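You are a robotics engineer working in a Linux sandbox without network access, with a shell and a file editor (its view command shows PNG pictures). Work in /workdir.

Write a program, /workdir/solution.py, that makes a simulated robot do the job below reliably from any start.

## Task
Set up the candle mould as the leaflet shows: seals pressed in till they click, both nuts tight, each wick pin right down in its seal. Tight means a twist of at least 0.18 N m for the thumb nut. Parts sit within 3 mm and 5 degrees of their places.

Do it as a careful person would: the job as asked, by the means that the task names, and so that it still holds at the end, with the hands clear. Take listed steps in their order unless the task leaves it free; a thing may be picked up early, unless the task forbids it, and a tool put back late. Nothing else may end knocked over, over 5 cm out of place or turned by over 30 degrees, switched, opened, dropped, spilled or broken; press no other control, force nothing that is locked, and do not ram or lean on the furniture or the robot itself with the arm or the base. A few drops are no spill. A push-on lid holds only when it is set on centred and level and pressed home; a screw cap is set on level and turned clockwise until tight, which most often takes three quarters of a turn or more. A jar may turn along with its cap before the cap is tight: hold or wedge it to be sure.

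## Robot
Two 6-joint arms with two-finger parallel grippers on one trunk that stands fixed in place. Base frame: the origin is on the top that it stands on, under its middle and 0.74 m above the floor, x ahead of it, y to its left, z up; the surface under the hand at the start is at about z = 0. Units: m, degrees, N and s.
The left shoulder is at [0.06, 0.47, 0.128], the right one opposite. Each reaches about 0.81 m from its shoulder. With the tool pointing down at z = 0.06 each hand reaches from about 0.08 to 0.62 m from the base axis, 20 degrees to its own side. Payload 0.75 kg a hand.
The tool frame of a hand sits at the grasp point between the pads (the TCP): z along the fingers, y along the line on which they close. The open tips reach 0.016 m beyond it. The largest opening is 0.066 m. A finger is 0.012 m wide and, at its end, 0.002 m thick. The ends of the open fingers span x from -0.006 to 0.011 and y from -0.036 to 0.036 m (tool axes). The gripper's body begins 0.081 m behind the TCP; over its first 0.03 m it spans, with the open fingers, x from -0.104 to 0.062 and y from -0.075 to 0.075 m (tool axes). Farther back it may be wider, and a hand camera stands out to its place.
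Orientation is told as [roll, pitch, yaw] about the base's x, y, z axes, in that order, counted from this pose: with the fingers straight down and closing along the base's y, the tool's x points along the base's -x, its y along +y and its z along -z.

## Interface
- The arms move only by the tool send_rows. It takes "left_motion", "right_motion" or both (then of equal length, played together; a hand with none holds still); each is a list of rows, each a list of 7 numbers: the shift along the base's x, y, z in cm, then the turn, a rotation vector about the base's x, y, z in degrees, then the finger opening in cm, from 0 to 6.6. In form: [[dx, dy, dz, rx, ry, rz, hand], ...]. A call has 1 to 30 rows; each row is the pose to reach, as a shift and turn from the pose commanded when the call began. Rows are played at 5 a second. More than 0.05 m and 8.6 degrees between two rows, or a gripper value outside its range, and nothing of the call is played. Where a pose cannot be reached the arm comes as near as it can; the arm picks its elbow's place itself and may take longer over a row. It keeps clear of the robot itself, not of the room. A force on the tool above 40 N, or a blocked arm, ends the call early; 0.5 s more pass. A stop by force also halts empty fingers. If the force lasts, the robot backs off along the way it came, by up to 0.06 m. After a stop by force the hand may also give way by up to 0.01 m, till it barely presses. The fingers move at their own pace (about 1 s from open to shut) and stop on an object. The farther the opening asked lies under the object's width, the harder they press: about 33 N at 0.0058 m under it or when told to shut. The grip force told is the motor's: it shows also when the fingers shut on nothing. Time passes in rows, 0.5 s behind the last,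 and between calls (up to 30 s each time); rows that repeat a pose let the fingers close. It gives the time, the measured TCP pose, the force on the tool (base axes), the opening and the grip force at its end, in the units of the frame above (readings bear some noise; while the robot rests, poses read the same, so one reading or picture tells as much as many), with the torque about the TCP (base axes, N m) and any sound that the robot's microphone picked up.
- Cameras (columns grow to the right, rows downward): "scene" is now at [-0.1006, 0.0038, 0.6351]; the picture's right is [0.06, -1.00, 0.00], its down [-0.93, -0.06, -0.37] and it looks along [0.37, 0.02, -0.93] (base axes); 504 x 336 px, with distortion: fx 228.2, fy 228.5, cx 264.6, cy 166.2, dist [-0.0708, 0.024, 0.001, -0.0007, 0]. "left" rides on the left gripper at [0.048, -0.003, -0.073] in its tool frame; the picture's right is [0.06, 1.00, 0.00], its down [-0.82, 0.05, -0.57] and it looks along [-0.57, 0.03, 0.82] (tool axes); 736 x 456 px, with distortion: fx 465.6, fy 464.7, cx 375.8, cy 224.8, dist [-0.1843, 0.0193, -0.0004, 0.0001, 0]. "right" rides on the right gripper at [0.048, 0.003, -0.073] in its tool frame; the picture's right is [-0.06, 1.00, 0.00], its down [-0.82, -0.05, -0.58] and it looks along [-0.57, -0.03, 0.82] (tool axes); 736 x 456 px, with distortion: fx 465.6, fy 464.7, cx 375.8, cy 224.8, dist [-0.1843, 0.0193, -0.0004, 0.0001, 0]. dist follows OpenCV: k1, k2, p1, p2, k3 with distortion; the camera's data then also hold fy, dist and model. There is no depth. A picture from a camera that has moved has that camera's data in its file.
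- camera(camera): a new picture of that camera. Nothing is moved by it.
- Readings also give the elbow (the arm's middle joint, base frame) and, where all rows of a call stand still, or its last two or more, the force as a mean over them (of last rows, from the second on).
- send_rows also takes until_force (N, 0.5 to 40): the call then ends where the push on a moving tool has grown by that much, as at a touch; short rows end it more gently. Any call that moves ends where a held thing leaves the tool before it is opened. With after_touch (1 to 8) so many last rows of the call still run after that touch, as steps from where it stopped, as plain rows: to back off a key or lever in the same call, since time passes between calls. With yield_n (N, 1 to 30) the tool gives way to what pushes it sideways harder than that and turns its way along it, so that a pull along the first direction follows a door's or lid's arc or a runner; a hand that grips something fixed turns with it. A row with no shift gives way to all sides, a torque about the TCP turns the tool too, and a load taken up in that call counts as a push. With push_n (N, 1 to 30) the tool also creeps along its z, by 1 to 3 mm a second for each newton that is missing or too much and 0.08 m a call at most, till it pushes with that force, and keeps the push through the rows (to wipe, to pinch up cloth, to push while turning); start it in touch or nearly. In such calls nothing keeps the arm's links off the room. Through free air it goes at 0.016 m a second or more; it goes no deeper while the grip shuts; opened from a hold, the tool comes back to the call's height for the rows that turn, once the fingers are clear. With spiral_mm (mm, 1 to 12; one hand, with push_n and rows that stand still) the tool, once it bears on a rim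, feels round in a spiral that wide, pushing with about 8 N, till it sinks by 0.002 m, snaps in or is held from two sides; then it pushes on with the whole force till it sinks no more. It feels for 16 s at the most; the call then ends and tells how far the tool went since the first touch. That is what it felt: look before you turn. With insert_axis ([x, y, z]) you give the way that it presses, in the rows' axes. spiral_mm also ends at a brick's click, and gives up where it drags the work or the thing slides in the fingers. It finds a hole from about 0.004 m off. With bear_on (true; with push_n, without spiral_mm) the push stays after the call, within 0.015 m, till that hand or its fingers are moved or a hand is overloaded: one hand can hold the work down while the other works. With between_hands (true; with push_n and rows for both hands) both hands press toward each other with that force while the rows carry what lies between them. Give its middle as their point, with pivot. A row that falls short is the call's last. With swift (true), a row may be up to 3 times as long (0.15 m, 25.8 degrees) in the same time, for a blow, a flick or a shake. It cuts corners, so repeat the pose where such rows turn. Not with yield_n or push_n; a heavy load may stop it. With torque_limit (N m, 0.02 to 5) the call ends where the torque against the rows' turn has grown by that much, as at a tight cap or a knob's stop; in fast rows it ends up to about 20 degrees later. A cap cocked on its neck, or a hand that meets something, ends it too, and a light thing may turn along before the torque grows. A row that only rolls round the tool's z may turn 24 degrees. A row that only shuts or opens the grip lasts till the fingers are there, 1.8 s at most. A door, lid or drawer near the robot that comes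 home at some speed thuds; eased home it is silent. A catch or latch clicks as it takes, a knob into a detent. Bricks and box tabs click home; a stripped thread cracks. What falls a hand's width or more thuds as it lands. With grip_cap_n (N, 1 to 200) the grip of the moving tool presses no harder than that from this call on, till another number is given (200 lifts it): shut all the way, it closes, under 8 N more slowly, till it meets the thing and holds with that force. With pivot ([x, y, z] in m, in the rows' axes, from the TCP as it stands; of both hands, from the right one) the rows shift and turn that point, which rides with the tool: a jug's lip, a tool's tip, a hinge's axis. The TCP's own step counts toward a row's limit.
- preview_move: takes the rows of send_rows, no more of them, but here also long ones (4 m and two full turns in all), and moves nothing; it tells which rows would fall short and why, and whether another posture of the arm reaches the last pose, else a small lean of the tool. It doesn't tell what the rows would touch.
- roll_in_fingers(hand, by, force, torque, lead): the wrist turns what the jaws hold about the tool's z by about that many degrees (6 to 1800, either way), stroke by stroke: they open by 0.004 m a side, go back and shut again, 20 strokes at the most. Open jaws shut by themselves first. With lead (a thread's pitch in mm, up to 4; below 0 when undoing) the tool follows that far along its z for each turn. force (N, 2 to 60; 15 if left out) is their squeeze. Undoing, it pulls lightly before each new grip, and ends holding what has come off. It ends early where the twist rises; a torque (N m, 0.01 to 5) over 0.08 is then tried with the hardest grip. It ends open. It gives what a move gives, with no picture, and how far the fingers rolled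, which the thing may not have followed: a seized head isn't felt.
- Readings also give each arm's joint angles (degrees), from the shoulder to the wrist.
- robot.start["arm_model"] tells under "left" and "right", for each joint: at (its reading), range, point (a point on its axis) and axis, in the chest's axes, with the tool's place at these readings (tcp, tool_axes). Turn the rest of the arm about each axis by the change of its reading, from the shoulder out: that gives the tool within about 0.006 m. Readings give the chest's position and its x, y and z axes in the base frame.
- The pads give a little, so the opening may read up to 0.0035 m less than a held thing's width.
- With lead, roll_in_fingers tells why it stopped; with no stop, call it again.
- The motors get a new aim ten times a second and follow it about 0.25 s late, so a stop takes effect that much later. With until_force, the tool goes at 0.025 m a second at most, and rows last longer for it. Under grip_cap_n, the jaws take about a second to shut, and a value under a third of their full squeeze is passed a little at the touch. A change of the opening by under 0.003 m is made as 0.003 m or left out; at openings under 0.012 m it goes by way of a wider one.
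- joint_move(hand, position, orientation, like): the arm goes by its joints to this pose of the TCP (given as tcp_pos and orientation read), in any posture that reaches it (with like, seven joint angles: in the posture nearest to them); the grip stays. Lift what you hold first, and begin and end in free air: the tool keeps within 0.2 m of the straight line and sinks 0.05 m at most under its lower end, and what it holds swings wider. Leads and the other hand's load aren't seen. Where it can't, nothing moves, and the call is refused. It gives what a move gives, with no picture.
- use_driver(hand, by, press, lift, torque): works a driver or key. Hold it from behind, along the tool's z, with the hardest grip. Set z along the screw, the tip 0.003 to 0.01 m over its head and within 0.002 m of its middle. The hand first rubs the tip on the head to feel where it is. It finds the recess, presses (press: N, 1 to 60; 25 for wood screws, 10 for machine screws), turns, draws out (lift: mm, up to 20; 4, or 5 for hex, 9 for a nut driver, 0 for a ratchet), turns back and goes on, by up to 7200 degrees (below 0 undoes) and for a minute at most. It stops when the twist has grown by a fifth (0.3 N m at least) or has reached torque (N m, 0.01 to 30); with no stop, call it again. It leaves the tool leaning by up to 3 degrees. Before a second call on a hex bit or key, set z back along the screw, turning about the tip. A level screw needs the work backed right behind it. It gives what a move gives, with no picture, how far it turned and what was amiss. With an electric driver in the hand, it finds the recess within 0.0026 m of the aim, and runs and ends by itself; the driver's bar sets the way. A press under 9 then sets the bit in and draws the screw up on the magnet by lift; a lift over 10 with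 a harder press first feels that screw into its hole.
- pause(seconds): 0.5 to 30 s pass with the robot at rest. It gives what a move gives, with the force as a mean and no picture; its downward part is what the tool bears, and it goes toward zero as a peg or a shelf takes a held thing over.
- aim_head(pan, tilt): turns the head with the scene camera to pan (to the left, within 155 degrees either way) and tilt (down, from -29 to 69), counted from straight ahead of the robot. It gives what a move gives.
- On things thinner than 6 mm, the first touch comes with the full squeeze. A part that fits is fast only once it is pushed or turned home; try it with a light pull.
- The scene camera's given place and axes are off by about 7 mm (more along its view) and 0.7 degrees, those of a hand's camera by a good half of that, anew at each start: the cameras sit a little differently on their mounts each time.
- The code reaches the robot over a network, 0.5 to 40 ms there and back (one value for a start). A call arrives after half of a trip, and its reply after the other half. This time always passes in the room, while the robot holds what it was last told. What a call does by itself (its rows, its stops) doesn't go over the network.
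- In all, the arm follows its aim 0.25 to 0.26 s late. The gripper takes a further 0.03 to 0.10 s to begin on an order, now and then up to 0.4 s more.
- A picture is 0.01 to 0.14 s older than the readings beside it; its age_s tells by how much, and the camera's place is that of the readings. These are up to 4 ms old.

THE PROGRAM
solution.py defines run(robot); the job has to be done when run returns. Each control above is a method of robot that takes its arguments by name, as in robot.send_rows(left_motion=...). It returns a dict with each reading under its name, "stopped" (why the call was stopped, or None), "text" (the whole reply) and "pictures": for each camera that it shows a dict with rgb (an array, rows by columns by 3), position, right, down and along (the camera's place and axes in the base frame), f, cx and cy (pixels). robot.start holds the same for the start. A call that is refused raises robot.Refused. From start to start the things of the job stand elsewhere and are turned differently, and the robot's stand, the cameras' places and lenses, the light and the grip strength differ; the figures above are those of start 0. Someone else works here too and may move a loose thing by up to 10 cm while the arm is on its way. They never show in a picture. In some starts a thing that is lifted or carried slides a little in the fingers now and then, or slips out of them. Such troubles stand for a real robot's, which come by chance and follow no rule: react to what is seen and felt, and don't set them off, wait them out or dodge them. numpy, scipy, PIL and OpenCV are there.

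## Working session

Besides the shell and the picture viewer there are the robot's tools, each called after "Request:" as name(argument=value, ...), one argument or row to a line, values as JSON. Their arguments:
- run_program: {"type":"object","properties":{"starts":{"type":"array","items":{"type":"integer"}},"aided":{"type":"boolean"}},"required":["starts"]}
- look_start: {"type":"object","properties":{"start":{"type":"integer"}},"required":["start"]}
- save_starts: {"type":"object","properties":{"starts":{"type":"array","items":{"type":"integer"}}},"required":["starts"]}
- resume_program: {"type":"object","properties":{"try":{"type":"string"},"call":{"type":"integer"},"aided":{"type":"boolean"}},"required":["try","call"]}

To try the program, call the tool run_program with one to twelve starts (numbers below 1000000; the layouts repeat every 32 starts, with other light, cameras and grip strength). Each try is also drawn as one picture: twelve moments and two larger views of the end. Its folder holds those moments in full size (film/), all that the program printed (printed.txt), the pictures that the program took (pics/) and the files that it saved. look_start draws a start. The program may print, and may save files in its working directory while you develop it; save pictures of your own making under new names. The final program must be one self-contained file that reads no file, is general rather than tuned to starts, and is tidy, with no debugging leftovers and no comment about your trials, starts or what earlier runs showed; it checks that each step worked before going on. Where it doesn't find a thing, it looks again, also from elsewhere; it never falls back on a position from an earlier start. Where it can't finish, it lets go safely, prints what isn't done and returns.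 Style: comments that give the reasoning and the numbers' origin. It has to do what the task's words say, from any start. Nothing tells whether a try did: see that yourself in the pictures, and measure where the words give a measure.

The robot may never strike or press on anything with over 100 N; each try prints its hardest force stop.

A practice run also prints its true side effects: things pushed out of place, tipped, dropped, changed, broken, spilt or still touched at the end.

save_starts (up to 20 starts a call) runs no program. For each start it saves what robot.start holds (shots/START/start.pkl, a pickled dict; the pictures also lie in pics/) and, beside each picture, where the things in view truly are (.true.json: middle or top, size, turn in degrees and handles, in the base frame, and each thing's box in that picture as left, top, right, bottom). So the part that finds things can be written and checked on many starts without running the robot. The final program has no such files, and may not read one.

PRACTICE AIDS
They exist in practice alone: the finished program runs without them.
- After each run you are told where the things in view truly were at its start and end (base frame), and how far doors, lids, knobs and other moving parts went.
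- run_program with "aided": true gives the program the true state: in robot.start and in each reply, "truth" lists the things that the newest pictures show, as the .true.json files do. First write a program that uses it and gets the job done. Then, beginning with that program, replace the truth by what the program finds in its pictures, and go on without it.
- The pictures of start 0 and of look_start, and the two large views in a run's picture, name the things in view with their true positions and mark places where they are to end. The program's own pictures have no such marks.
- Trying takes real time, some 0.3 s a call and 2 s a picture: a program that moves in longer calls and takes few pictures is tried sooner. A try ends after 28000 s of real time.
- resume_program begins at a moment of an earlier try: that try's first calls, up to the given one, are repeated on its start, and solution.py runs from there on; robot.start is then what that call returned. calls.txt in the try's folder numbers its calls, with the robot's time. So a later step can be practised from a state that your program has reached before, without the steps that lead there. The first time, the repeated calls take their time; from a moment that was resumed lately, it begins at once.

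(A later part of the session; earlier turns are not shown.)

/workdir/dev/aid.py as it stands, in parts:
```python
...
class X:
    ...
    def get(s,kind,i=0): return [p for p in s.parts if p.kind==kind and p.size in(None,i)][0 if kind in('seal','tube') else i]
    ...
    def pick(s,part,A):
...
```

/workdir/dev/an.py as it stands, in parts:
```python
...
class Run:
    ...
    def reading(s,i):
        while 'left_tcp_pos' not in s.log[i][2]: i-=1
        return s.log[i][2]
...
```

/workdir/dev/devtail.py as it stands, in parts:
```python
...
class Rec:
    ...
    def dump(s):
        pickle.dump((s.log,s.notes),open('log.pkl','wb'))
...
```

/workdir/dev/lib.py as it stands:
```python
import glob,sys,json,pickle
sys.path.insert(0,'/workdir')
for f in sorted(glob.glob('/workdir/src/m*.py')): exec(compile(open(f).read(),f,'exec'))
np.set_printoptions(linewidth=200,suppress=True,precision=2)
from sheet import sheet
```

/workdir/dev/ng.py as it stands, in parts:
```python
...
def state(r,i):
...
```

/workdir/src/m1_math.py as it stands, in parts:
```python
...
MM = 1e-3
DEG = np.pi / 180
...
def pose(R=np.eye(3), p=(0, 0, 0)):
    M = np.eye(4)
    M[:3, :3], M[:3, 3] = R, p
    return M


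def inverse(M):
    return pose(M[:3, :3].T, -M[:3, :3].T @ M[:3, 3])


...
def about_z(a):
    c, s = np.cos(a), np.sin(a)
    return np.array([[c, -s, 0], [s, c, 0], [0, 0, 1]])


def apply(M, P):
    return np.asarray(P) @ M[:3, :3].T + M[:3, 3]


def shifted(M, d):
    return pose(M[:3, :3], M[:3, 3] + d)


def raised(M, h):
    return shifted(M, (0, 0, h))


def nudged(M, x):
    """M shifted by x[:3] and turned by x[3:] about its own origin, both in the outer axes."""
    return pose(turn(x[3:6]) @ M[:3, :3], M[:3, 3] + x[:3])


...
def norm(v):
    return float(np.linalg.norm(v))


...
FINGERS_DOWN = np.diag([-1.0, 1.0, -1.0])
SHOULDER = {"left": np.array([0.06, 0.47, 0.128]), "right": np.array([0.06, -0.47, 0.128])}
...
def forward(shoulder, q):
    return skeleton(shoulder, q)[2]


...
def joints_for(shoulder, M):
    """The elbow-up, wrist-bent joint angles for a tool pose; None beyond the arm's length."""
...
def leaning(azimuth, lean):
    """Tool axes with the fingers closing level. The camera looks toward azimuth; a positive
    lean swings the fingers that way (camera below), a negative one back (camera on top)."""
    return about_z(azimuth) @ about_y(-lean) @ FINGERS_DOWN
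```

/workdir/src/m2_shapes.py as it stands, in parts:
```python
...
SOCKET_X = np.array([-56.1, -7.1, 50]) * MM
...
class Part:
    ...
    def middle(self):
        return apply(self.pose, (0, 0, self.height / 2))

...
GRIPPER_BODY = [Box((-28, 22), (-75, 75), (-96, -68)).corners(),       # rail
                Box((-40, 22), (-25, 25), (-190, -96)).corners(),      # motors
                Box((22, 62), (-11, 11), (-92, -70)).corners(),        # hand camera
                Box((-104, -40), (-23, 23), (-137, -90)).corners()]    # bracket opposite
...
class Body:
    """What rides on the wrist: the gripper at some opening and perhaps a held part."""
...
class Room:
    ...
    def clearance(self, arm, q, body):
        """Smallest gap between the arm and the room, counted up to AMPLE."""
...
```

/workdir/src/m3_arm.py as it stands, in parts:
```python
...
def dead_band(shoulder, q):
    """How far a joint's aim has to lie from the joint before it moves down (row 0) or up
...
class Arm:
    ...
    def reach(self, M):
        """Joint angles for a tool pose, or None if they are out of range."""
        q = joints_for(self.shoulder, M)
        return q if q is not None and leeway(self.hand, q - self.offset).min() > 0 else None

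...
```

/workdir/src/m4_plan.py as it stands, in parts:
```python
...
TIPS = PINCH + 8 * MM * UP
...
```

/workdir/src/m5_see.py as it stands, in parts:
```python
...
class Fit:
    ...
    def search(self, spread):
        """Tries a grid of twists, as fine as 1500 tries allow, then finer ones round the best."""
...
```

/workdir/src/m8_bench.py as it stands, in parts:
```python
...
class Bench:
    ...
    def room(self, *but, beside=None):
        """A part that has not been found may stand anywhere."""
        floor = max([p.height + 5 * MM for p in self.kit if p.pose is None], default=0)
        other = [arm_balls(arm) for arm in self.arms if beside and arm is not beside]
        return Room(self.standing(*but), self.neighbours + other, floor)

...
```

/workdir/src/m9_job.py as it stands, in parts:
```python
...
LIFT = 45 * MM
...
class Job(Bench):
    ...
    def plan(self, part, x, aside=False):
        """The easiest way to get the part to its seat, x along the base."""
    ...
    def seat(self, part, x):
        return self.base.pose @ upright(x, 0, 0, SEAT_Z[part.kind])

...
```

```bash
cd /workdir; ls runs | tail -20; cat runs/046*/printed.txt; sed -n 1,296p src/m2_shapes.py | sed -n 150,296p; sed -n 1,60p dev/an.py
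```

```text
042_start132
042_start133
042_start134
042_start135
043_start0
044_start136
044_start137
044_start138
044_start139
044_start140
044_start141
044_start142
044_start143
044_start144
044_start156
044_start157
044_start160
045_start0
046_start0
047_start160
lean 30 172 [-75. -21. 159. -33.  59. 134.] openings ['B r9 47/7.0', 'B r9 47/7.0', 'B r9 47/7.0'] z+30 B r9 37/4.0
     -150(-14) B r9 48/7.0 | -120(-26) B r9 22/3.0 | -90(-30) ok | -60(-26) B r9 16/2.0 | -30(-14) B r9 47/7.0 | 0(0) B r9 47/7.0 | 30(14) B r9 49/8.0 | 60(26) B r9 26/3.0 | 90(30) B r9 18/2.0 | 120(26) B r9 24/3.0 | 150(14) B r9 54/6.0 | 180(0) B r9 49/7.0
lean 40 150 [-75.  -5. 151. -30.  68. 154.] openings ['B r9 35/7.0', 'B r9 35/7.0', 'B r9 35/7.0'] z+30 B r9 28/4.0
     -150(-19) B r9 14/2.0 | -120(-34) ok | -90(-40) ok | -60(-34) B r9 24/3.0 | -30(-19) B r9 30/4.0 | 0(0) B r9 35/7.0 | 30(19) - | 60(34) ok | 90(40) ok | 120(34) B r9 31/5.0 | 150(19) B r9 31/5.0 | 180(0) B r9 33/5.0
lean 50 142 [-75.   5. 145. -28.  75. 162.] openings ['B r9 21/4.0', 'B r9 21/4.0', 'B r9 21/4.0'] z+30 B r9 21/4.0
     -150(-23) B r9 4/1.0 | -120(-42) ok | -90(-50) ok | -60(-42) B r9 16/3.0 | -30(-23) B r9 18/3.0 | 0(0) B r9 21/4.0 | 30(23) B r9 8/1.0 | 60(42) ok | 90(50) ok | 120(42) B r9 23/4.0 | 150(23) B r9 20/4.0 | 180(0) B r9 19/3.0
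lean 60 136 [-75.  15. 140. -27.  82. 167.] openings ['B r9 13/2.0', 'B r9 13/2.0', 'B r9 13/2.0'] z+30 B r9 14/3.0
     -150(-26) ok | -120(-49) ok | -90(-60) ok | -60(-49) B r9 4/1.0 | -30(-26) B r9 16/3.0 | 0(0) B r9 13/2.0 | 30(26) ok | 60(49) ok | 90(60) ok | 120(49) B r9 10/2.0 | 150(26) B r9 16/3.0 | 180(0) B r9 13/3.0
real 45 cpu 2 calls 66
# ---------------------------------------------------------------------------
# Clearance
# ---------------------------------------------------------------------------

# The gripper as convex pieces in the tool frame, drawn round it in pictures that the other
# hand took. A finger is given for the +y side, with y counted from its pad.
def finger_piece(*levels):
    return MM * np.array([(x, y, z) for xs, ys, z in levels for x in xs for y in ys], float)


FINGER_TIP = finger_piece(((-4, 9), (0, 3), 16), ((-6, 10), (6,), 9), ((-15, 16), (0, 13), -8))
FINGER = finger_piece(((-15, 16), (0, 13), -8), ((-29, 29), (3,), -41), ((-20, 20), (26,), -37),
                      ((-29, 29), (4, 26), -68))
GRIPPER_BODY = [Box((-28, 22), (-75, 75), (-96, -68)).corners(),       # rail
                Box((-40, 22), (-25, 25), (-190, -96)).corners(),      # motors
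                Box((22, 62), (-11, 11), (-92, -70)).corners(),        # hand camera
                Box((-104, -40), (-23, 23), (-137, -90)).corners()]    # bracket opposite
OPEN = 66 * MM
AMPLE = 40 * MM
# On its way the arm strays from the planned path by up to a centimetre.
MARGIN = 18 * MM


class Body:
    """What rides on the wrist: the gripper at some opening and perhaps a held part."""
    cache = {}

    def __init__(self, opening, held=None, grasp=None):
        key = round(opening / MM)
        if key not in self.cache:
            pieces = [(piece + (0, key * MM / 2, 0)) * (1, side, 1)
                      for piece in (FINGER_TIP, FINGER) for side in (1, -1)] + GRIPPER_BODY
            self.cache[key] = pieces, [planes_of(p) for p in pieces]
        pieces, planes = self.cache[key]
        if held is not None:
            load = [apply(inverse(grasp), s.corners()) for s in held.solids]
            pieces, planes = pieces + load, planes + [planes_of(p) for p in load]
        self.corners, self.planes = np.vstack(pieces), np.vstack(planes).astype(np.float32)
        self.starts = np.cumsum([0] + [len(p) for p in planes[:-1]])
        self.lo, self.hi = self.corners.min(0) - AMPLE, self.corners.max(0) + AMPLE


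class Room:
    """The table and everything on it, as a cloud of small balls."""

    def __init__(self, parts, extra=(), floor=0.0):
        """Everything below `floor` counts as solid."""
        self.floor = floor
        clouds = [np.c_[apply(p.pose, p.balls[:, :3]), p.balls[:, 3]] for p in parts]
        # The robot's own camera pole, and each arm's column on its foot plate. The controller
        # refuses poses near pole and columns, so these are drawn generously.
        z = np.arange(0, 0.7, 0.015)
        clouds.append(np.c_[-0.02 - 0.1 * z, 0 * z, z, np.where(z < 0.03, 0.06, 0.045)])
        for shoulder in SHOULDER.values():
            plate = Cylinder(0.11, 0, 0.008).balls(0.01)
            clouds += [plate + (*shoulder[:2], 0, 0.003), [(*shoulder[:2], 0.06, 0.075)]]
        balls = np.vstack(clouds + list(extra))
        self.centres, self.radii = balls[:, :3].T.astype(np.float32), balls[:, 3].astype(np.float32)
        self.tall = balls[balls[:, 2] + balls[:, 3] > 0.07][::2]

    def clearance(self, arm, q, body):
        """Smallest gap between the arm and the room, counted up to AMPLE."""
        points, _, tool = skeleton(arm.shoulder, q)
        least = min(AMPLE, apply(tool, body.corners)[:, 2].min() - self.floor)
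        back = inverse(tool).astype(np.float32)
        local = back[:3, :3] @ self.centres + back[:3, 3:]
        near = ((local + self.radii > body.lo[:, None]) & (local - self.radii < body.hi[:, None])).all(0)
        if near.any():
            d = body.planes[:, :3] @ local[:, near] + body.planes[:, 3:]
            d = np.min([piece.max(0) for piece in np.split(d, body.starts[1:])], axis=0)
            least = min(least, (d - self.radii[near]).min())
        # The forearm, as a capsule of 4 cm from elbow to wrist.
        elbow, along = points[2], points[4] - points[2]
        rel = self.tall[:, :3] - elbow
        rel -= np.clip(rel @ along / (along @ along), 0, 1)[:, None] * along
        return float(min(least, (np.sqrt((rel * rel).sum(1)) - self.tall[:, 3]).min() - 0.04))

    def passable(self, arm, a, b, body, margin):
        """Whether the straight way in joint space keeps the margin. Each step is no longer
        than the gap just found allows."""
        sweep = np.abs(b - a) @ (0.7, 0.7, 0.55, 0.3, 0.3, 0.14) + 1e-9
        s = 0.0
        while s < 1:
            free = self.clearance(arm, a + s * (b - a), body)
            if free < margin:
                return False
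            s += max(free - margin / 2, 3 * MM) / sweep
        return True

    def way_up(self, arm, q, body):
        """Joint angles a centimetre apart, from q straight up to where the arm is clear."""
        path, gaps, tool = [q], [self.clearance(arm, q, body)], arm.tool(q)
        while gaps[-1] < MARGIN and len(path) < 16:
            q = arm.reach(raised(tool, 0.01 * len(path)))
            if q is None or np.abs(q - path[-1]).max() > 0.3:
                break
            path.append(q)
            gaps.append(self.clearance(arm, q, body))
        return path[:np.argmax(np.array(gaps) - 0.2 * MM * np.arange(len(gaps))) + 1]

    def has_space(self, shape, at):
        """Whether a shape, given by its corners, would be 3 cm from everything else, seen from above."""
        local = apply(inverse(at), self.centres.T)
        outside = np.maximum(shape.min(0) - local, local - shape.max(0))[:, :2]
        return (outside.max(1) - self.radii).min() > 0.03

    def route(self, arm, start, goal, body, margin):
        """Joint waypoints from start to goal: the shortest way over a small road map of poses
        above and behind both ends. Ends that are themselves tight are left and entered with
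        a margin to match."""
        nodes = [start, goal]
        for q in (start, goal):
            M = arm.tool(q)
            inward = arm.shoulder[:3, 3] - M[:3, 3]
            inward = np.r_[inward[:2], 0] / norm(inward[:2])
            for up, back in itertools.product((0.03, 0.07, 0.13, 0.2), (0, 0.05, 0.12)):
                for way in (inward, np.array([-1.0, 0, 0]))[:2 if back else 1]:
                    nodes.append(arm.reach(shifted(M, way * back + (0, 0, up))))
            # Leaning the whole arm back lifts the hand even where going straight up is out of range.
            nodes += [q - (0, back * DEG, 0, 0, 0, 0) for back in (5, 12, 22) if q[1] > (back - 55) * DEG]
            for roll in (q[5], (start[5] + goal[5]) / 2):
                nodes.append(np.r_[q[0], np.array([-20, 90, 0, 100]) * DEG, roll])
        nodes = [q for q in nodes if q is not None]
        free = [self.clearance(arm, q, body) for q in nodes]
        places = [arm.tool(q)[:3, 3] for q in nodes]
        queue, reached = [(0.0, 0.0, [0])], set()
        length = lambda i, j: norm(places[i] - places[j]) + 0.05 * np.abs(nodes[i] - nodes[j]).max()
        while queue:
            _, cost, path = heapq.heappop(queue)
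            j = path[-1]
            if j in reached:
                continue
            if len(path) > 1:
                i = path[-2]
                need = min(margin, min(free[i], free[j]) - 2 * MM)
                if need < margin - 2 * MM and length(i, j) > 0.15:
                    continue
                if not self.passable(arm, nodes[i], nodes[j], body, need):
                    continue
            if j == 1:
                return [nodes[k] for k in path]
            reached.add(j)
            for k in range(1, len(nodes)):
                if k not in reached and (k == 1 or free[k] > margin):
                    step = cost + length(j, k) + 0.02
                    heapq.heappush(queue, (step + length(k, 1), step, path + [k]))
        return None
from lib import *
exec(open('/workdir/dev/aid.py').read().split('RISE=')[0])
class Run:
    def __init__(s,name):
        s.dir=glob.glob(f'/workdir/runs/{name}')[0]; s.log,s.notes=pickle.load(open(s.dir+'/log.pkl','rb')); s.files={}
        for cam in('scene','left','right'):
            F=sorted(glob.glob(f'{s.dir}/pics/*_{cam}.png'),key=lambda f:int(f.split('/')[-1].split('_')[0])); I=[i for i,e in enumerate(s.log) if cam in (e[2].get('pictures') or {})]
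            s.files.update({(i,cam):f for i,f in zip(I,F)})
    def truth(s,i):
        T=s.log[i][2].get('truth') or []; return T if isinstance(T,list) else T['things']
    def reading(s,i):
        while 'left_tcp_pos' not in s.log[i][2]: i-=1
        return s.log[i][2]
    def picture(s,i):
        cam,p=next(iter(s.log[i][2]['pictures'].items())); return cam,{**p,'rgb':cv2.imread(s.files[i,cam])[:,:,::-1].copy()}
    def view(s,i):
        cam,p=s.picture(i); n=next(n for n in s.notes if n[0]==i and n[1]=='view'); v=View(p,n[3]); v.tool=n[4]; v.cam=cam; v.i=i
        if cam!='scene': v.opening=s.reading(i)[cam+'_opening']; hide_fingers(v,v.tool,v.opening)
        return v
    def gauge(s):
        c=[n for n in s.notes if n[1]=='calibration']
        if not c: return np.eye(4)
        for i in range(len(s.log)):
            b=[p for p in parts_from_truth(s.truth(i)) if p.kind=='base']
            if b: return c[-1][4]@inverse(b[0].pose)
        return np.eye(4)
def tw(x): return '(%s|%s)'%(' '.join('%.1f'%v for v in x[:3]/MM),' '.join('%.1f'%v for v in x[3:]/DEG))
def timeline(r,lo=0,hi=99999,skip=()):
    G=inverse(r.gauge())
    def versus(i,name,at):
        while i>0 and not r.truth(i): i-=1
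        kind,size=next((v for k,v in NAMES.items() if Part(*v).name==name),(None,None))
        if kind is None: return ''
        m=apply(G@at,(0,0,Part(kind,size).height/2)); T=[t for t in r.truth(i) if NAMES.get(t['name'])==(kind,size)]
        if not T: return 'no truth'
        t=min(T,key=lambda t:norm(m-t['centre'])); return 'err %s tilt %.1f/%s'%(((m-t['centre'])/MM).round(1),tilt_of(at)/DEG,t['tilt'])
    for n in r.notes:
        i,k,a=n[0],n[1],n[2:]
        if not lo<=i<=hi or k in skip or k in('follow','offer','view'): continue
        t='%d %.0fs %s'%(i,r.reading(i)['time'],k)
        if k=='settle': print(t,a[1],tw(a[2]))
        elif k=='calibration': print(t,' '.join('%s%.1f/%.2f'%(h[0],m,s) for h,m,s in a[0]),[(o/DEG).round(1).tolist() for o,_,_ in a[1]])
        elif k=='find': print(t,'missing',a[0],'hints',np.round(a[1],2).tolist())
        elif k=='plan': print('==',t,a[0],'cost %.1f'%a[1],*a[2:5],a[5][:3,3].round(3))
        elif k=='measure': print(t,a[0],'flip %.0f sup %.2f n %d'%a[1:4],'moved',tw(gap(a[5],a[4])),versus(i,a[0],a[4]))
        elif k=='grip': print(t,a[0],'short %.1f F %.0f'%(a[1]/MM,a[2]))
        elif k=='grasp': print(t,'sup %.2f n %d'%a[1:3],tw(a[3]),versus(i,a[0],a[4]))
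        elif k=='local': print(t,'sup %.2f n %d'%a[1:3],tw(a[3]))
        elif k=='stage': print(t,'%.0f'%(a[1]/MM),tw(a[2]),a[3],r.log[i][2].get('heard',''))
        elif k=='mould': print(t,tw(a[0]),'sup %.2f n %d'%a[1:3])
        elif k=='seated': print(t,a[0],'sup %.2f n %d'%a[1:3],tw(a[3]))
        elif k=='gone': print(t,'%.2f w %.2f'%a[:2],tw(a[2]))
        elif k in('first','pull'): print(t,a[0]/MM,a[1])
        elif k=='poke': print(t,tw(a[0]),a[1])
        elif k=='wrench': print(t,'%.0f %.2f'%(a[0]/DEG,a[1]),end='; ')
        elif k=='stroke': print(t,a[0],'z %.2f turn %.0f T%.2f o%.1f'%(a[1]/MM,a[2]/DEG,a[3][2],a[4]/MM))
        else: print(t,*a)
def pics(r,idx,cols=3,scale=.7,out='/workdir/v/a.png'):
    ims=[]
    for i in idx:
```

```bash
cd /workdir; cat src/m1_math.py; sed -n 1,150p src/m2_shapes.py
```

```text
import collections
import copy
import heapq
import itertools

import cv2
import numpy as np
from scipy.linalg import block_diag
from scipy.spatial import ConvexHull
from scipy.spatial.transform import Rotation

MM = 1e-3
DEG = np.pi / 180
UP = np.array([0, 0, 1.0])
NOTE = lambda *a: None  # DEV


class Trouble(Exception):
    """A step did not work; the caller may try it again."""


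class Moved(Trouble):
    """A thing has been moved, and found again."""


class Askew(Trouble):
    """A part sits so badly in the fingers that it has to be set down and taken anew."""


class NoGrip(Trouble):
    """No way has been found to get a part to its seat."""


class Lost(Trouble):
    """A thing is nowhere to be seen, or out of all reach."""


# ---------------------------------------------------------------------------
# Poses: 4 x 4 matrices, metres and radians
# ---------------------------------------------------------------------------

def pose(R=np.eye(3), p=(0, 0, 0)):
    M = np.eye(4)
    M[:3, :3], M[:3, 3] = R, p
    return M


def inverse(M):
    return pose(M[:3, :3].T, -M[:3, :3].T @ M[:3, 3])


def turn(w):
    return cv2.Rodrigues(np.asarray(w, float))[0]


def turn_of(R):
    return Rotation.from_matrix(R).as_rotvec()


def twist(x):
    return pose(turn(x[3:6]), x[:3])


def untwist(M):
    return np.r_[M[:3, 3], turn_of(M[:3, :3])]


def about_x(a):
    c, s = np.cos(a), np.sin(a)
    return np.array([[1, 0, 0], [0, c, -s], [0, s, c]])


def about_y(a):
    c, s = np.cos(a), np.sin(a)
    return np.array([[c, 0, s], [0, 1, 0], [-s, 0, c]])


def about_z(a):
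    c, s = np.cos(a), np.sin(a)
    return np.array([[c, -s, 0], [s, c, 0], [0, 0, 1]])


def apply(M, P):
    return np.asarray(P) @ M[:3, :3].T + M[:3, 3]


def shifted(M, d):
    return pose(M[:3, :3], M[:3, 3] + d)


def raised(M, h):
    return shifted(M, (0, 0, h))


def nudged(M, x):
    """M shifted by x[:3] and turned by x[3:] about its own origin, both in the outer axes."""
    return pose(turn(x[3:6]) @ M[:3, :3], M[:3, 3] + x[:3])


def gap(M, goal):
    """The nudge that takes M to goal."""
    return np.r_[goal[:3, 3] - M[:3, 3], turn_of(goal[:3, :3] @ M[:3, :3].T)]


def upright(x, y, yaw=0.0, z=0.0):
    return pose(about_z(yaw), (x, y, z))


def yaw_of(M):
    return np.arctan2(M[1, 0], M[0, 0])


def tilt_of(M):
    return np.arccos(np.clip(M[2, 2], -1, 1))


def lying(M):
    return bool(abs(M[2, 2]) < 0.5)


def norm(v):
    return float(np.linalg.norm(v))


def wrap(a):
    return (a + np.pi) % (2 * np.pi) - np.pi


# ---------------------------------------------------------------------------
# Arm geometry, read off robot.start["arm_model"]
# ---------------------------------------------------------------------------

FINGERS_DOWN = np.diag([-1.0, 1.0, -1.0])
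SHOULDER = {"left": np.array([0.06, 0.47, 0.128]), "right": np.array([0.06, -0.47, 0.128])}
UPPER_ARM = np.array([0.05955, 0, 0.3])
FOREARM, HAND = 0.3, 0.1997
# The joints turn about z, y, y, z, y, z. These are the left arm's ranges as planned with; the
# right arm's mirror them. preview_move refuses the waist beyond 77 degrees inward and 64
# outward. The elbow is kept from straightening and the wrist bent one way, off their
# singular poses.
JOINT_RANGE = np.array([(-75.5, 62), (-62, 66), (33, 157), (-125, 125), (16, 120), (-167, 167)]) * DEG


def skeleton(shoulder, q):
    """Points on the six joint axes, the axes, and the tool pose, given the shoulder's pose."""
    R, p, points, axes = shoulder[:3, :3], shoulder[:3, 3], [], []
    for j, link in enumerate([None, None, UPPER_ARM, None, (0, 0, FOREARM), None]):
        if link is not None:
            p = p + R @ link
        roll = j in (0, 3, 5)
        points.append(p)
        axes.append(R[:, 2 if roll else 1])
        R = R @ (about_z if roll else about_y)(q[j])
    return np.array(points), np.array(axes), pose(R, p + HAND * R[:, 2])


def forward(shoulder, q):
    return skeleton(shoulder, q)[2]


def jacobian(shoulder, q, at=None):
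    points, axes, tool = skeleton(shoulder, q)
    at = tool[:3, 3] if at is None else at
    return np.hstack([np.cross(axes, at - points), axes]).T


def joints_for(shoulder, M):
    """The elbow-up, wrist-bent joint angles for a tool pose; None beyond the arm's length."""
    M = inverse(shoulder) @ M
    d = M[:3, 3] - HAND * M[:3, 2]
    upper, crook = norm(UPPER_ARM), np.arctan2(UPPER_ARM[0], UPPER_ARM[2])
    c = (d @ d - upper ** 2 - FOREARM ** 2) / (2 * upper * FOREARM)
    if abs(c) > 1:
        return None
    bend = np.arccos(c)
    waist = np.arctan2(d[1], d[0])
    lift = (np.arctan2(np.hypot(d[0], d[1]), d[2]) - crook
            - np.arctan2(FOREARM * np.sin(bend), upper + FOREARM * c))
    elbow = bend + crook
    W = (about_z(waist) @ about_y(lift + elbow)).T @ M[:3, :3]
    return np.array([waist, lift, elbow, np.arctan2(W[1, 2], W[0, 2]),
                     np.arccos(np.clip(W[2, 2], -1, 1)), np.arctan2(W[2, 1], -W[2, 0])])


def leeway(hand, q):
    """How far each joint is from the nearer end of its range."""
    q = q if hand == "left" else q * (-1, 1, 1, -1, 1, -1)
    return np.minimum(q - JOINT_RANGE[:, 0], JOINT_RANGE[:, 1] - q)


def leaning(azimuth, lean):
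    """Tool axes with the fingers closing level. The camera looks toward azimuth; a positive
    lean swings the fingers that way (camera below), a negative one back (camera on top)."""
    return about_z(azimuth) @ about_y(-lean) @ FINGERS_DOWN
# ---------------------------------------------------------------------------
# The kit. Sizes were measured in close-up pictures. A part's frame has its origin
# in the middle of its underside, z up, and x from the small mould to the large one.
# ---------------------------------------------------------------------------

SIZES = ("small", "medium", "large")
SOCKET_X = np.array([-56.1, -7.1, 50]) * MM
TUBE_R = np.array([16, 20, 24]) * MM
POST_X, POST_R, POST_TOP = 98 * MM, 4 * MM, 152 * MM
BASE_TOP = 20 * MM
FLANGE = 15 * MM
# Height of each part's underside in the finished mould.
SEAT_Z = {"seal": 15 * MM, "tube": 31 * MM, "pan": 101 * MM, "bridge": 123 * MM,
          "nut": 139 * MM, "pin": 26 * MM}


class Cylinder:
    def __init__(self, r, z0, z1, x=0.0):
        self.r, self.z0, self.z1, self.x = r, z0, z1, x

    def ring(self, r, z, n):
        a = np.arange(n) * 2 * np.pi / n
        return np.c_[self.x + r * np.cos(a), r * np.sin(a), np.full(n, z)]

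    def corners(self):
        return np.vstack([self.ring(self.r, z, 12) for z in (self.z0, self.z1)])

    def loop(self):
        """Points round the side, seen from above, and their outward normals."""
        P = self.ring(self.r, 0, int(self.r / (0.5 * MM)) + 8)
        return P, (P - (self.x, 0, 0)) / self.r

    def balls(self, step):
        """Rows of x, y, z, radius that cover the surface; a rod is a string of beads."""
        if self.r < 5 * MM:
            z = np.arange(self.z1 - self.r / 2, self.z0, -4 * MM)
            return np.c_[np.full(len(z), self.x), 0 * z, z, np.full(len(z), self.r)]
        rings = [(self.r, z) for z in np.arange(self.z1, self.z0, -step)]
        rings += [(r, self.z1) for r in np.arange(self.r - step, 0, -step)]
        P = np.vstack([self.ring(r, z, int(2 * np.pi * r / step) + 3) for r, z in rings])
        return np.c_[P, np.zeros(len(P))]

    def contains(self, P, grow):
        return ((np.hypot(P[:, 0] - self.x, P[:, 1]) < self.r + grow)
                & (P[:, 2] > self.z0 - grow) & (P[:, 2] < self.z1 + grow))

    def hides(self, P, eye, grow):
        """Which sight lines from the points P to the eye pass through the solid. It is grown all
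        round but at the top, so that what stands on it isn't hidden."""
        d, o = eye - P + 1e-12, P[:, :2] - (self.x, 0)
        a, b = (d[:, :2] ** 2).sum(1), (o * d[:, :2]).sum(1)
        disc = b * b - a * ((o * o).sum(1) - (self.r + grow) ** 2)
        root = np.sqrt(np.maximum(disc, 0))
        ta, tb = (self.z0 - grow - P[:, 2]) / d[:, 2], (self.z1 - grow / 5 - P[:, 2]) / d[:, 2]
        enter = np.maximum(np.maximum((-b - root) / a, np.minimum(ta, tb)), 0)
        leave = np.minimum(np.minimum((-b + root) / a, np.maximum(ta, tb)), 1)
        return (disc > 0) & (leave > enter)


class Box:
    def __init__(self, x, y, z, corner=1.5):
        """Ranges in millimetres, and how far the upright edges are rounded."""
        self.lo, self.hi = np.array([x, y, z], float).T * MM
        self.z0, self.z1, self.corner = self.lo[2], self.hi[2], corner * MM

    def loop(self):
        P, out = [], []
        for along, across in ((0, 1), (1, 0)):
            a, b = self.lo[along] + self.corner, self.hi[along] - self.corner
            t = np.linspace(a, b, min(int((b - a) / (3 * MM)) + 3, 36))
            for level, sign in ((self.lo[across], -1), (self.hi[across], 1)):
                P.append(np.outer(t, np.eye(3)[along]) + level * np.eye(3)[across])
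                out.append(np.tile(sign * np.eye(3)[across], (len(t), 1)))
        return np.vstack(P), np.vstack(out)

    def corners(self):
        return np.array(list(itertools.product(*zip(self.lo, self.hi))))

    def balls(self, step):
        axes = [np.linspace(a, b, int((b - a) / step) + 2) for a, b in zip(self.lo, self.hi)]
        P = np.array(list(itertools.product(*axes)))
        P = P[((P[:, :2] == self.lo[:2]).any(1) | (P == self.hi).any(1))]
        return np.c_[P, np.zeros(len(P))]

    def contains(self, P, grow):
        return ((P > self.lo - grow) & (P < self.hi + grow)).all(1)

    def hides(self, P, eye, grow):
        d = eye - P + 1e-12
        ta, tb = (self.lo - grow - P) / d, (self.hi + (grow, grow, -grow / 5) - P) / d
        return np.minimum(np.maximum(ta, tb).min(1), 1) > np.maximum(np.minimum(ta, tb).max(1), 0)


def solids_of(kind, r):
    if kind == "seal":
        return [Cylinder(r + 1 * MM, 0, FLANGE), Cylinder(r - 2.3 * MM, FLANGE, 27 * MM)]
    if kind == "tube":
        return [Cylinder(r, 0, 75 * MM)]
    if kind == "base":
        return [Box((-115, 115), (-40, 40), (0, BASE_TOP / MM), 8)] + [
            Cylinder(POST_R, BASE_TOP, POST_TOP, s * POST_X) for s in (-1, 1)]
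    return {"pan": [Box((-111, 111), (-29, 29), (0, 22))],
            "bridge": [Box((-110.8, 110.8), (-9, 9), (0, 16))],
            "nut": [Cylinder(14 * MM, 0, 16 * MM)],
            "pin": [Cylinder(1.5 * MM, 0, 113 * MM), Cylinder(7 * MM, 113 * MM, 133 * MM)],
            "block": [Box((-68, 68), (-15, 15), (0, 45))],
            # The leaflet with its prop; its frame leans with it, in the middle of its lower edge.
            "leaflet": [Box((-212, 212), (0, 165), (0, 308))]}[kind]


def hidden(P, eye, parts, grow=1.5 * MM):
    """Which of the points P the parts hide from the eye."""
    gone = np.zeros(len(P), bool)
    for part in parts:
        back = inverse(part.pose)
        for solid in part.solids:
            gone[~gone] = solid.hides(apply(back, P[~gone]), apply(back, eye), grow)
    return gone


def planes_of(points):
    return np.unique(np.round(ConvexHull(points).equations, 6), axis=0)


class Part:
    def __init__(self, kind, size=None, at=None):
        self.kind, self.size, self.pose = kind, size, at
        self.r = TUBE_R[size] if kind in ("seal", "tube") else None
        self.name = f"{SIZES[size]} {kind}" if self.r else kind
        self.round = kind in ("seal", "tube", "nut", "pin")
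        self.solids = solids_of(kind, self.r)
        self.balls = np.vstack([s.balls((18 if kind == "leaflet" else 7) * MM) for s in self.solids])
        self.corners = np.vstack([s.corners() for s in self.solids])
        self.height = self.corners[:, 2].max()
        # The point by which it is found: a pin's head, or else the middle.
        self.mark = UP * (123 * MM if kind == "pin" else self.height / 2)
        self.placed = self.held = False
        # How much of its width a seal keeps in the grip, and how far a nut has been screwed on.
        self.squash, self.turned = 1.0, 0.0

    def middle(self):
        return apply(self.pose, (0, 0, self.height / 2))

    def resting(self, tilt):
        """Its pose on the table when tipped by `tilt` degrees, with its mark over the origin."""
        R = about_y(tilt * DEG)
        return pose(R, (-R[0] @ self.mark, 0, -(self.corners @ R[2]).min()))


# ---------------------------------------------------------------------------
```

```bash
cd /workdir; ls -l --time-style=full-iso runs/047_start160 runs/047_start160/pics | awk '{print $7,$9}' | grep -v json | head -50; for d in runs/044_start13[67] runs/043_start0 runs/041*; do tail -1 $d/printed.txt; done; uptime
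```

```text
 
 
00:00:00.000000000 calls.txt
22:47:59.627859405 film
00:00:00.000000000 film.png
22:47:23.719859405 log.pkl
22:45:37.446591548 pics
22:47:23.719859405 printed.txt
22:35:44.723274361 solution.py
22:45:41.319859405 trace.txt
 
 
 
00:00:00.000000000 000_left.png
00:00:00.000000000 000_right.png
00:00:00.000000000 000_scene.png
00:00:00.000000000 004_left.png
00:00:00.000000000 007_right.png
00:00:00.000000000 009_scene.png
00:00:00.000000000 011_scene.png
00:00:00.000000000 014_left.png
00:00:00.000000000 018_left.png
00:00:00.000000000 022_left.png
00:00:00.000000000 026_left.png
00:00:00.000000000 030_left.png
00:00:00.000000000 034_right.png
00:00:00.000000000 036_right.png
00:00:00.000000000 040_right.png
00:00:00.000000000 044_right.png
00:00:00.000000000 048_right.png
00:00:00.000000000 052_scene.png
00:00:00.000000000 056_left.png
00:00:00.000000000 059_left.png
00:00:00.000000000 062_left.png
00:00:00.000000000 068_left.png
00:00:00.000000000 075_left.png
00:00:00.000000000 090_right.png
00:00:00.000000000 099_left.png
00:00:00.000000000 106_left.png
00:00:00.000000000 126_right.png
real 2965 cpu 118 calls 690
real 3340 cpu 264 calls 679
real 31 cpu 1 calls 41
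real 84 cpu 2 calls 173
 22:48:58 up 19:16,  0 users,  load average: 0.11, 0.14, 0.13
```

```bash
cd /workdir/dev; cat > q16.py <<'E'
from an import *
import re
sh=pose(p=SHOULDER['left'])
data=[]
for name in ('046_start0','045_start0','044_start160','047_start160'):
    r=Run(name); 
    for i,e in enumerate(r.log):
        if e[0]!='preview_move' or 'left_motion' not in e[1]: continue
        rd=r.reading(i); R=Rotation.from_euler('xyz',rd['left_orientation'],degrees=True).as_matrix()@FINGERS_DOWN
        q0=joints_for(sh,pose(R,rd['left_tcp_pos'])); M0=forward(sh,q0+dead_band(sh,q0).mean(0))
        row=np.array(e[1]['left_motion'][-1]); M=nudged(M0,np.r_[row[:3]/100,row[3:6]*DEG])
        s=e[2].get('left hand would fall short'); n=len(e[1]['left_motion'])
        if s and ('body' not in s or str(n) not in s.partition('(')[0]): continue
        short=float(re.search(r'short by ([\d.]+)',s).group(1))*1000 if s else 0
        data.append((name,M,short))
pickle.dump(data,open('prev.pkl','wb'))
print(len(data))
def dens(box,step=.004):
    ax=[np.linspace(a,b,int((b-a)/step)+2) for a,b in zip(box.min(0),box.max(0))]; return np.array(list(itertools.product(*ax)))
P=[dens(b) for b in GRIPPER_BODY]
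rows=[]
for name,M,short in data:
    d=[np.linalg.norm(apply(M,p)[:,:2]-sh[:2,3],axis=1) for p in P]
    z=[apply(M,p)[k.argmin(),2] for p,k in zip(P,d)]
    rows.append((short,name[:3],*[x.min()*1000 for x in d],z[0]*1000,z[3]*1000))
for r in sorted(rows):
    if min(r[2:6])<140: print('%3.0f %s rail %.0f motor %.0f cam %.0f bracket %.0f  z %.0f %.0f'%r)
E
python3 q16.py
```

```text
147
  0 046 rail 112 motor 118 cam 172 bracket 70  z 131 115
  0 046 rail 117 motor 137 cam 181 bracket 100  z 131 105
  0 046 rail 117 motor 117 cam 78 bracket 179  z 120 145
  0 046 rail 123 motor 137 cam 100 bracket 194  z 131 115
  0 046 rail 124 motor 124 cam 173 bracket 62  z 73 134
  0 046 rail 127 motor 154 cam 117 bracket 204  z 131 105
  0 046 rail 129 motor 156 cam 190 bracket 125  z 127 93
  0 046 rail 131 motor 156 cam 185 bracket 112  z 53 143
  0 046 rail 133 motor 144 cam 98 bracket 200  z 67 73
  0 046 rail 138 motor 170 cam 133 bracket 208  z 45 32
  0 046 rail 138 motor 170 cam 133 bracket 215  z 127 94
  0 046 rail 139 motor 143 cam 184 bracket 85  z 72 144
  0 046 rail 148 motor 162 cam 114 bracket 213  z 65 56
  0 046 rail 152 motor 161 cam 193 bracket 111  z 61 137
  0 046 rail 159 motor 177 cam 130 bracket 222  z 50 38
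  0 047 rail 120 motor 174 cam 182 bracket 187  z 95 60
  4 046 rail 118 motor 169 cam 147 bracket 195  z 110 109
  4 046 rail 123 motor 154 cam 118 bracket 198  z 58 51
  5 044 rail 103 motor 152 cam 136 bracket 179  z 89 54
  5 047 rail 105 motor 153 cam 136 bracket 180  z 91 57
  6 044 rail 98 motor 142 cam 165 bracket 118  z 99 173
  6 047 rail 99 motor 143 cam 166 bracket 119  z 101 175
  8 046 rail 115 motor 137 cam 176 bracket 87  z 65 149
  9 047 rail 105 motor 156 cam 172 bracket 156  z 96 183
 10 046 rail 114 motor 162 cam 181 bracket 152  z 106 50
 13 046 rail 115 motor 161 cam 176 bracket 137  z 89 166
 13 046 rail 115 motor 161 cam 176 bracket 137  z 89 166
 13 046 rail 115 motor 161 cam 176 bracket 137  z 89 166
 13 046 rail 115 motor 161 cam 176 bracket 137  z 89 166
 13 046 rail 120 motor 169 cam 150 bracket 190  z 79 37
 14 045 rail 115 motor 160 cam 176 bracket 138  z 82 159
 14 045 rail 115 motor 160 cam 176 bracket 138  z 82 159
 14 045 rail 115 motor 160 cam 176 bracket 138  z 82 159
 14 045 rail 115 motor 160 cam 176 bracket 138  z 82 159
 14 046 rail 103 motor 135 cam 107 bracket 183  z 69 69
 14 046 rail 115 motor 161 cam 176 bracket 137  z 119 196
 16 046 rail 90 motor 108 cam 82 bracket 162  z 142 171
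 16 046 rail 102 motor 152 cam 134 bracket 184  z 115 119
 16 046 rail 117 motor 174 cam 171 bracket 173  z 107 52
 16 046 rail 118 motor 174 cam 167 bracket 174  z 106 115
 17 047 rail 99 motor 149 cam 163 bracket 155  z 112 60
 18 045 rail 99 motor 145 cam 168 bracket 124  z 90 162
 18 045 rail 99 motor 145 cam 168 bracket 124  z 90 162
 18 045 rail 99 motor 145 cam 168 bracket 124  z 90 162
 18 045 rail 99 motor 145 cam 168 bracket 124  z 90 162
 18 046 rail 100 motor 158 cam 156 bracket 160  z 102 124
 18 046 rail 107 motor 95 cam 157 bracket 31  z 88 119
 19 045 rail 105 motor 154 cam 140 bracket 182  z 82 48
 19 045 rail 105 motor 154 cam 140 bracket 182  z 82 48
 19 045 rail 105 motor 154 cam 140 bracket 182  z 82 48
 19 045 rail 105 motor 154 cam 140 bracket 182  z 82 48
 19 046 rail 102 motor 152 cam 139 bracket 179  z 88 55
 20 046 rail 100 motor 158 cam 160 bracket 159  z 102 68
 21 046 rail 97 motor 143 cam 166 bracket 123  z 96 169
 21 046 rail 97 motor 143 cam 166 bracket 123  z 96 169
 21 046 rail 97 motor 143 cam 166 bracket 123  z 96 169
 21 046 rail 97 motor 143 cam 166 bracket 123  z 96 169
 21 046 rail 97 motor 143 cam 166 bracket 123  z 126 199
 22 045 rail 99 motor 149 cam 165 bracket 131  z 82 159
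 22 045 rail 99 motor 149 cam 165 bracket 131  z 82 159
 22 045 rail 99 motor 149 cam 165 bracket 131  z 82 159
 22 045 rail 99 motor 149 cam 165 bracket 131  z 82 159
 22 046 rail 94 motor 110 cam 80 bracket 168  z 63 89
 22 047 rail 108 motor 112 cam 152 bracket 58  z 86 150
 23 046 rail 96 motor 144 cam 171 bracket 134  z 111 66
 24 045 rail 88 motor 139 cam 133 bracket 168  z 88 66
 24 045 rail 88 motor 139 cam 133 bracket 168  z 88 66
 24 045 rail 88 motor 139 cam 133 bracket 168  z 88 66
 24 045 rail 88 motor 139 cam 133 bracket 168  z 88 66
 24 046 rail 80 motor 89 cam 149 bracket 50  z 140 93
 24 046 rail 90 motor 134 cam 117 bracket 174  z 118 126
 25 045 rail 85 motor 135 cam 157 bracket 122  z 90 162
 25 045 rail 85 motor 135 cam 157 bracket 122  z 90 162
 25 045 rail 85 motor 135 cam 157 bracket 122  z 90 162
 25 045 rail 85 motor 135 cam 157 bracket 122  z 90 162
 26 045 rail 80 motor 129 cam 156 bracket 119  z 95 161
 26 045 rail 80 motor 129 cam 156 bracket 119  z 95 161
 26 045 rail 80 motor 129 cam 156 bracket 119  z 95 161
 26 045 rail 80 motor 129 cam 156 bracket 119  z 95 161
 26 046 rail 84 motor 89 cam 150 bracket 34  z 65 160
 27 045 rail 90 motor 142 cam 136 bracket 166  z 82 48
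 27 045 rail 90 motor 142 cam 136 bracket 166  z 82 48
 27 045 rail 90 motor 142 cam 136 bracket 166  z 82 48
 27 045 rail 90 motor 142 cam 136 bracket 166  z 82 48
 27 047 rail 88 motor 139 cam 155 bracket 138  z 96 181
 27 047 rail 91 motor 140 cam 155 bracket 142  z 90 159
 28 046 rail 78 motor 127 cam 154 bracket 119  z 132 204
 30 046 rail 82 motor 139 cam 142 bracket 149  z 96 131
 31 045 rail 67 motor 118 cam 131 bracket 135  z 97 82
 31 045 rail 67 motor 118 cam 131 bracket 135  z 97 82
 31 045 rail 67 motor 118 cam 131 bracket 135  z 97 82
 31 045 rail 67 motor 118 cam 131 bracket 135  z 97 82
 31 045 rail 68 motor 119 cam 140 bracket 119  z 95 192
 31 045 rail 68 motor 119 cam 140 bracket 119  z 95 192
 31 045 rail 68 motor 119 cam 140 bracket 119  z 95 192
 31 045 rail 68 motor 119 cam 140 bracket 119  z 95 192
 31 046 rail 82 motor 139 cam 150 bracket 140  z 94 84
 31 046 rail 83 motor 123 cam 162 bracket 109  z 115 81
 32 045 rail 71 motor 125 cam 132 bracket 146  z 88 66
 32 045 rail 71 motor 125 cam 132 bracket 146  z 88 66
 32 045 rail 71 motor 125 cam 132 bracket 146  z 88 66
 32 045 rail 71 motor 125 cam 132 bracket 146  z 88 66
 33 045 rail 64 motor 114 cam 129 bracket 116  z 117 164
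 33 045 rail 64 motor 114 cam 129 bracket 116  z 117 164
 33 045 rail 64 motor 114 cam 129 bracket 116  z 117 164
 33 045 rail 64 motor 114 cam 129 bracket 116  z 117 164
 33 046 rail 83 motor 134 cam 133 bracket 162  z 95 73
 35 046 rail 78 motor 127 cam 154 bracket 119  z 102 174
 35 046 rail 78 motor 127 cam 154 bracket 119  z 102 174
 35 046 rail 78 motor 127 cam 154 bracket 119  z 102 174
 35 046 rail 78 motor 127 cam 154 bracket 119  z 102 174
 36 045 rail 75 motor 129 cam 145 bracket 120  z 82 159
 36 045 rail 75 motor 129 cam 145 bracket 120  z 82 159
 36 045 rail 75 motor 129 cam 145 bracket 120  z 82 159
 36 045 rail 75 motor 129 cam 145 bracket 120  z 82 159
 37 046 rail 62 motor 112 cam 127 bracket 114  z 147 201
 40 045 rail 64 motor 115 cam 133 bracket 116  z 90 187
 40 045 rail 64 motor 115 cam 133 bracket 116  z 90 187
 40 045 rail 64 motor 115 cam 133 bracket 116  z 90 187
 40 045 rail 64 motor 115 cam 133 bracket 116  z 90 187
 40 045 rail 66 motor 120 cam 129 bracket 137  z 82 48
 40 045 rail 66 motor 120 cam 129 bracket 137  z 82 48
 40 045 rail 66 motor 120 cam 129 bracket 137  z 82 48
 40 045 rail 66 motor 120 cam 129 bracket 137  z 82 48
 42 047 rail 84 motor 108 cam 148 bracket 83  z 139 109
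 43 045 rail 59 motor 109 cam 123 bracket 120  z 110 66
 43 045 rail 59 motor 109 cam 123 bracket 120  z 110 66
 43 045 rail 59 motor 109 cam 123 bracket 120  z 110 66
 43 045 rail 59 motor 109 cam 123 bracket 120  z 110 66
 47 046 rail 62 motor 112 cam 127 bracket 114  z 117 171
 47 046 rail 62 motor 112 cam 127 bracket 114  z 117 171
 47 046 rail 62 motor 112 cam 127 bracket 114  z 117 171
 47 046 rail 62 motor 112 cam 127 bracket 114  z 117 171
 47 046 rail 63 motor 107 cam 105 bracket 139  z 125 174
 48 046 rail 64 motor 106 cam 103 bracket 147  z 80 86
 49 046 rail 58 motor 95 cam 139 bracket 75  z 85 190
 49 046 rail 62 motor 112 cam 127 bracket 123  z 121 88
 54 046 rail 57 motor 100 cam 138 bracket 97  z 117 84
```

```bash
cd /workdir/dev; cat > q17.py <<'E'
from ng import *
r=Run('047_start160'); job,j=state(r,102)
for k in (0,2): p=job.kit[k]; p.pose=job.seat(p,SOCKET_X[k]); p.placed=True
part=job.kit[1]; room,others=job.room(),job.room(part); here=part.pose; print(here[:3,3]); arm=job.arms[0]
RP=np.array(list(itertools.product(np.linspace(-28,22,4),np.linspace(-75,75,11),(-96,-68))))*MM
rail=lambda M: np.linalg.norm(apply(M,RP)[:,:2]-SHOULDER['left'][:2],axis=1).min()/MM
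def P(shift):
    way, corners, body, found = shift / norm(shift), apply(part.pose, part.corners), Body(0), []
    back = part.middle() - way * ((part.middle() - corners) @ way).max()
    back[2] = 0.7 * corners[:, 2].max()
    n=collections.Counter()
    for lean, azimuth, roll in itertools.product((25,35,45,50,55,60,70), range(0, 360, 5), range(0, 360, 30)):
        R = leaning(azimuth * DEG, lean * DEG) @ about_z(roll * DEG)
        for behind in (3*MM,6 * MM, 10 * MM, 16 * MM):
            tool = pose(R, back - behind * way - R @ TIPS)
            if arm.reach(tool) is None: break
            n['reach']+=1
            if rail(tool)<116: break
            n['rail']+=1
            path = [arm.reach(raised(shifted(tool, share * shift), up)) for share, up in ((0, LIFT), (0, 0), (0.5, 0), (1, 0), (1, LIFT))]
            if any(q is None for q in path) or np.abs(np.diff(path, axis=0)).max() > 0.7: break
            n['path']+=1
            if room.clearance(arm, path[1], body) > 2 * MM:
                n['clear']+=1
                laden = Body(0, part, inverse(raised(part.pose, 5 * MM)) @ tool)
                gaps = [others.clearance(arm, q, laden) for q in path]
                if min(gaps) > 2 * MM: found.append((lean,azimuth,roll,behind,round(rail(tool)),round(rail(shifted(tool,shift))),round(min(gaps)/MM)))
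                break
    return found,n
for az in range(120,331,15):
  for L in (.03,.055):
    shift=L*about_z(az*DEG)[:,0]; f,n=P(shift); c=None
    if f:
        part.pose=shifted(here,shift)
        job.verdicts={}; job.allowed=lambda s: rail(s.tool)>118 or s.arm.hand!='left'
        try: p=job.plan(part,SOCKET_X[1]); c=(round(p.cost,1),p.pick.grip.lean,round(rail(p.pick.tool)))
        except NoGrip: pass
        part.pose=here
    print(az,L,dict(n),len(f),c,f[:4])
E
time python3 q17.py
```

```text
[ 0.    0.34 -0.  ]
120 0.03 {'reach': 1378, 'rail': 977, 'path': 886, 'clear': 141} 0 None []
120 0.055 {'reach': 1236, 'rail': 835, 'path': 653, 'clear': 85} 0 None []
135 0.03 {'reach': 1375, 'rail': 961, 'path': 842, 'clear': 134} 0 None []
135 0.055 {'reach': 1230, 'rail': 816, 'path': 589, 'clear': 65} 0 None []
150 0.03 {'reach': 1351, 'rail': 880, 'path': 749, 'clear': 112} 74 None [(35, 155, 270, 0.003, 124, 120, 5), (35, 160, 270, 0.003, 125, 120, 4), (35, 165, 270, 0.003, 125, 118, 3), (45, 140, 60, 0.003, 151, 136, 5)]
150 0.055 {'reach': 1207, 'rail': 736, 'path': 501, 'clear': 53} 11 None [(45, 150, 270, 0.003, 128, 120, 5), (45, 155, 270, 0.003, 127, 118, 3), (50, 145, 270, 0.003, 134, 122, 4), (50, 150, 270, 0.003, 132, 120, 5)]
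165 0.03 {'reach': 1300, 'rail': 788, 'path': 648, 'clear': 82} 57 None [(35, 160, 270, 0.003, 119, 121, 4), (35, 165, 270, 0.003, 119, 119, 4), (45, 140, 60, 0.003, 145, 137, 5), (45, 140, 180, 0.006, 118, 101, 5)]
165 0.055 {'reach': 1151, 'rail': 639, 'path': 405, 'clear': 34} 13 None [(45, 155, 270, 0.01, 122, 125, 4), (45, 160, 270, 0.003, 120, 123, 4), (50, 150, 270, 0.003, 126, 128, 5), (50, 155, 270, 0.003, 124, 126, 4)]
180 0.03 {'reach': 1270, 'rail': 703, 'path': 577, 'clear': 49} 38 None [(45, 140, 60, 0.003, 139, 139, 5), (45, 145, 60, 0.003, 136, 133, 5), (45, 145, 210, 0.003, 130, 116, 5), (45, 145, 240, 0.003, 145, 143, 5)]
180 0.055 {'reach': 1122, 'rail': 555, 'path': 355, 'clear': 22} 11 None [(45, 155, 240, 0.01, 138, 124, 2), (50, 150, 240, 0.003, 145, 133, 4), (50, 150, 270, 0.003, 120, 136, 5), (50, 155, 240, 0.003, 139, 123, 3)]
195 0.03 {'reach': 1165, 'rail': 588, 'path': 477, 'clear': 34} 28 None [(45, 140, 60, 0.006, 132, 140, 5), (45, 145, 60, 0.006, 129, 134, 5), (45, 145, 210, 0.006, 125, 118, 5), (45, 145, 240, 0.006, 139, 144, 5)]
195 0.055 {'reach': 1027, 'rail': 450, 'path': 280, 'clear': 13} 6 None [(50, 150, 210, 0.006, 120, 111, 5), (50, 150, 240, 0.006, 138, 141, 5), (50, 155, 240, 0.01, 133, 131, 3), (55, 145, 60, 0.006, 138, 142, 5)]
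210 0.03 {'reach': 1039, 'rail': 461, 'path': 370, 'clear': 24} 21 None [(45, 140, 60, 0.006, 125, 141, 5), (45, 140, 210, 0.01, 126, 127, 5), (45, 145, 60, 0.006, 122, 135, 5), (45, 145, 210, 0.006, 118, 119, 4)]
210 0.055 {'reach': 917, 'rail': 342, 'path': 200, 'clear': 7} 4 None [(50, 150, 60, 0.006, 122, 139, 5), (50, 150, 240, 0.006, 131, 148, 5), (55, 145, 60, 0.006, 131, 149, 5), (55, 150, 60, 0.006, 126, 140, 5)]
225 0.03 {'reach': 919, 'rail': 355, 'path': 289, 'clear': 15} 13 None [(45, 140, 60, 0.01, 117, 139, 5), (45, 140, 210, 0.01, 118, 127, 3), (45, 145, 240, 0.01, 124, 143, 2), (50, 140, 60, 0.01, 122, 143, 5)]
225 0.055 {'reach': 804, 'rail': 245, 'path': 136, 'clear': 3} 2 None [(55, 145, 60, 0.01, 123, 154, 5), (55, 150, 60, 0.01, 117, 145, 5)]
240 0.03 {'reach': 788, 'rail': 250, 'path': 205, 'clear': 6} 5 None [(45, 140, 240, 0.016, 117, 143, 3), (50, 140, 240, 0.016, 121, 146, 3), (50, 145, 240, 0.016, 117, 141, 2), (55, 135, 60, 0.016, 120, 146, 3)]
240 0.055 {'reach': 712, 'rail': 185, 'path': 111, 'clear': 2} 2 (np.float64(4.4), -50, 120) [(50, 145, 240, 0.016, 117, 161, 2), (55, 140, 60, 0.016, 116, 161, 3)]
255 0.03 {'reach': 690, 'rail': 186, 'path': 162} 0 None []
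255 0.055 {'reach': 630, 'rail': 139, 'path': 91} 0 None []
270 0.03 {'reach': 600, 'rail': 137, 'path': 127} 0 None []
270 0.055 {'reach': 568, 'rail': 113, 'path': 89} 0 None []
285 0.03 {'reach': 553, 'rail': 132, 'path': 132} 0 None []
285 0.055 {'reach': 553, 'rail': 132, 'path': 132} 0 None []
300 0.03 {'reach': 477, 'rail': 103, 'path': 103} 0 None []
300 0.055 {'reach': 477, 'rail': 103, 'path': 103} 0 None []
315 0.03 {'reach': 466, 'rail': 124, 'path': 123} 0 None []
315 0.055 {'reach': 466, 'rail': 124, 'path': 123} 0 None []
330 0.03 {'reach': 463, 'rail': 164, 'path': 164} 0 None []
330 0.055 {'reach': 463, 'rail': 164, 'path': 164} 0 None []
real	0m47.977s
user	0m48.029s
sys	0m0.144s
```

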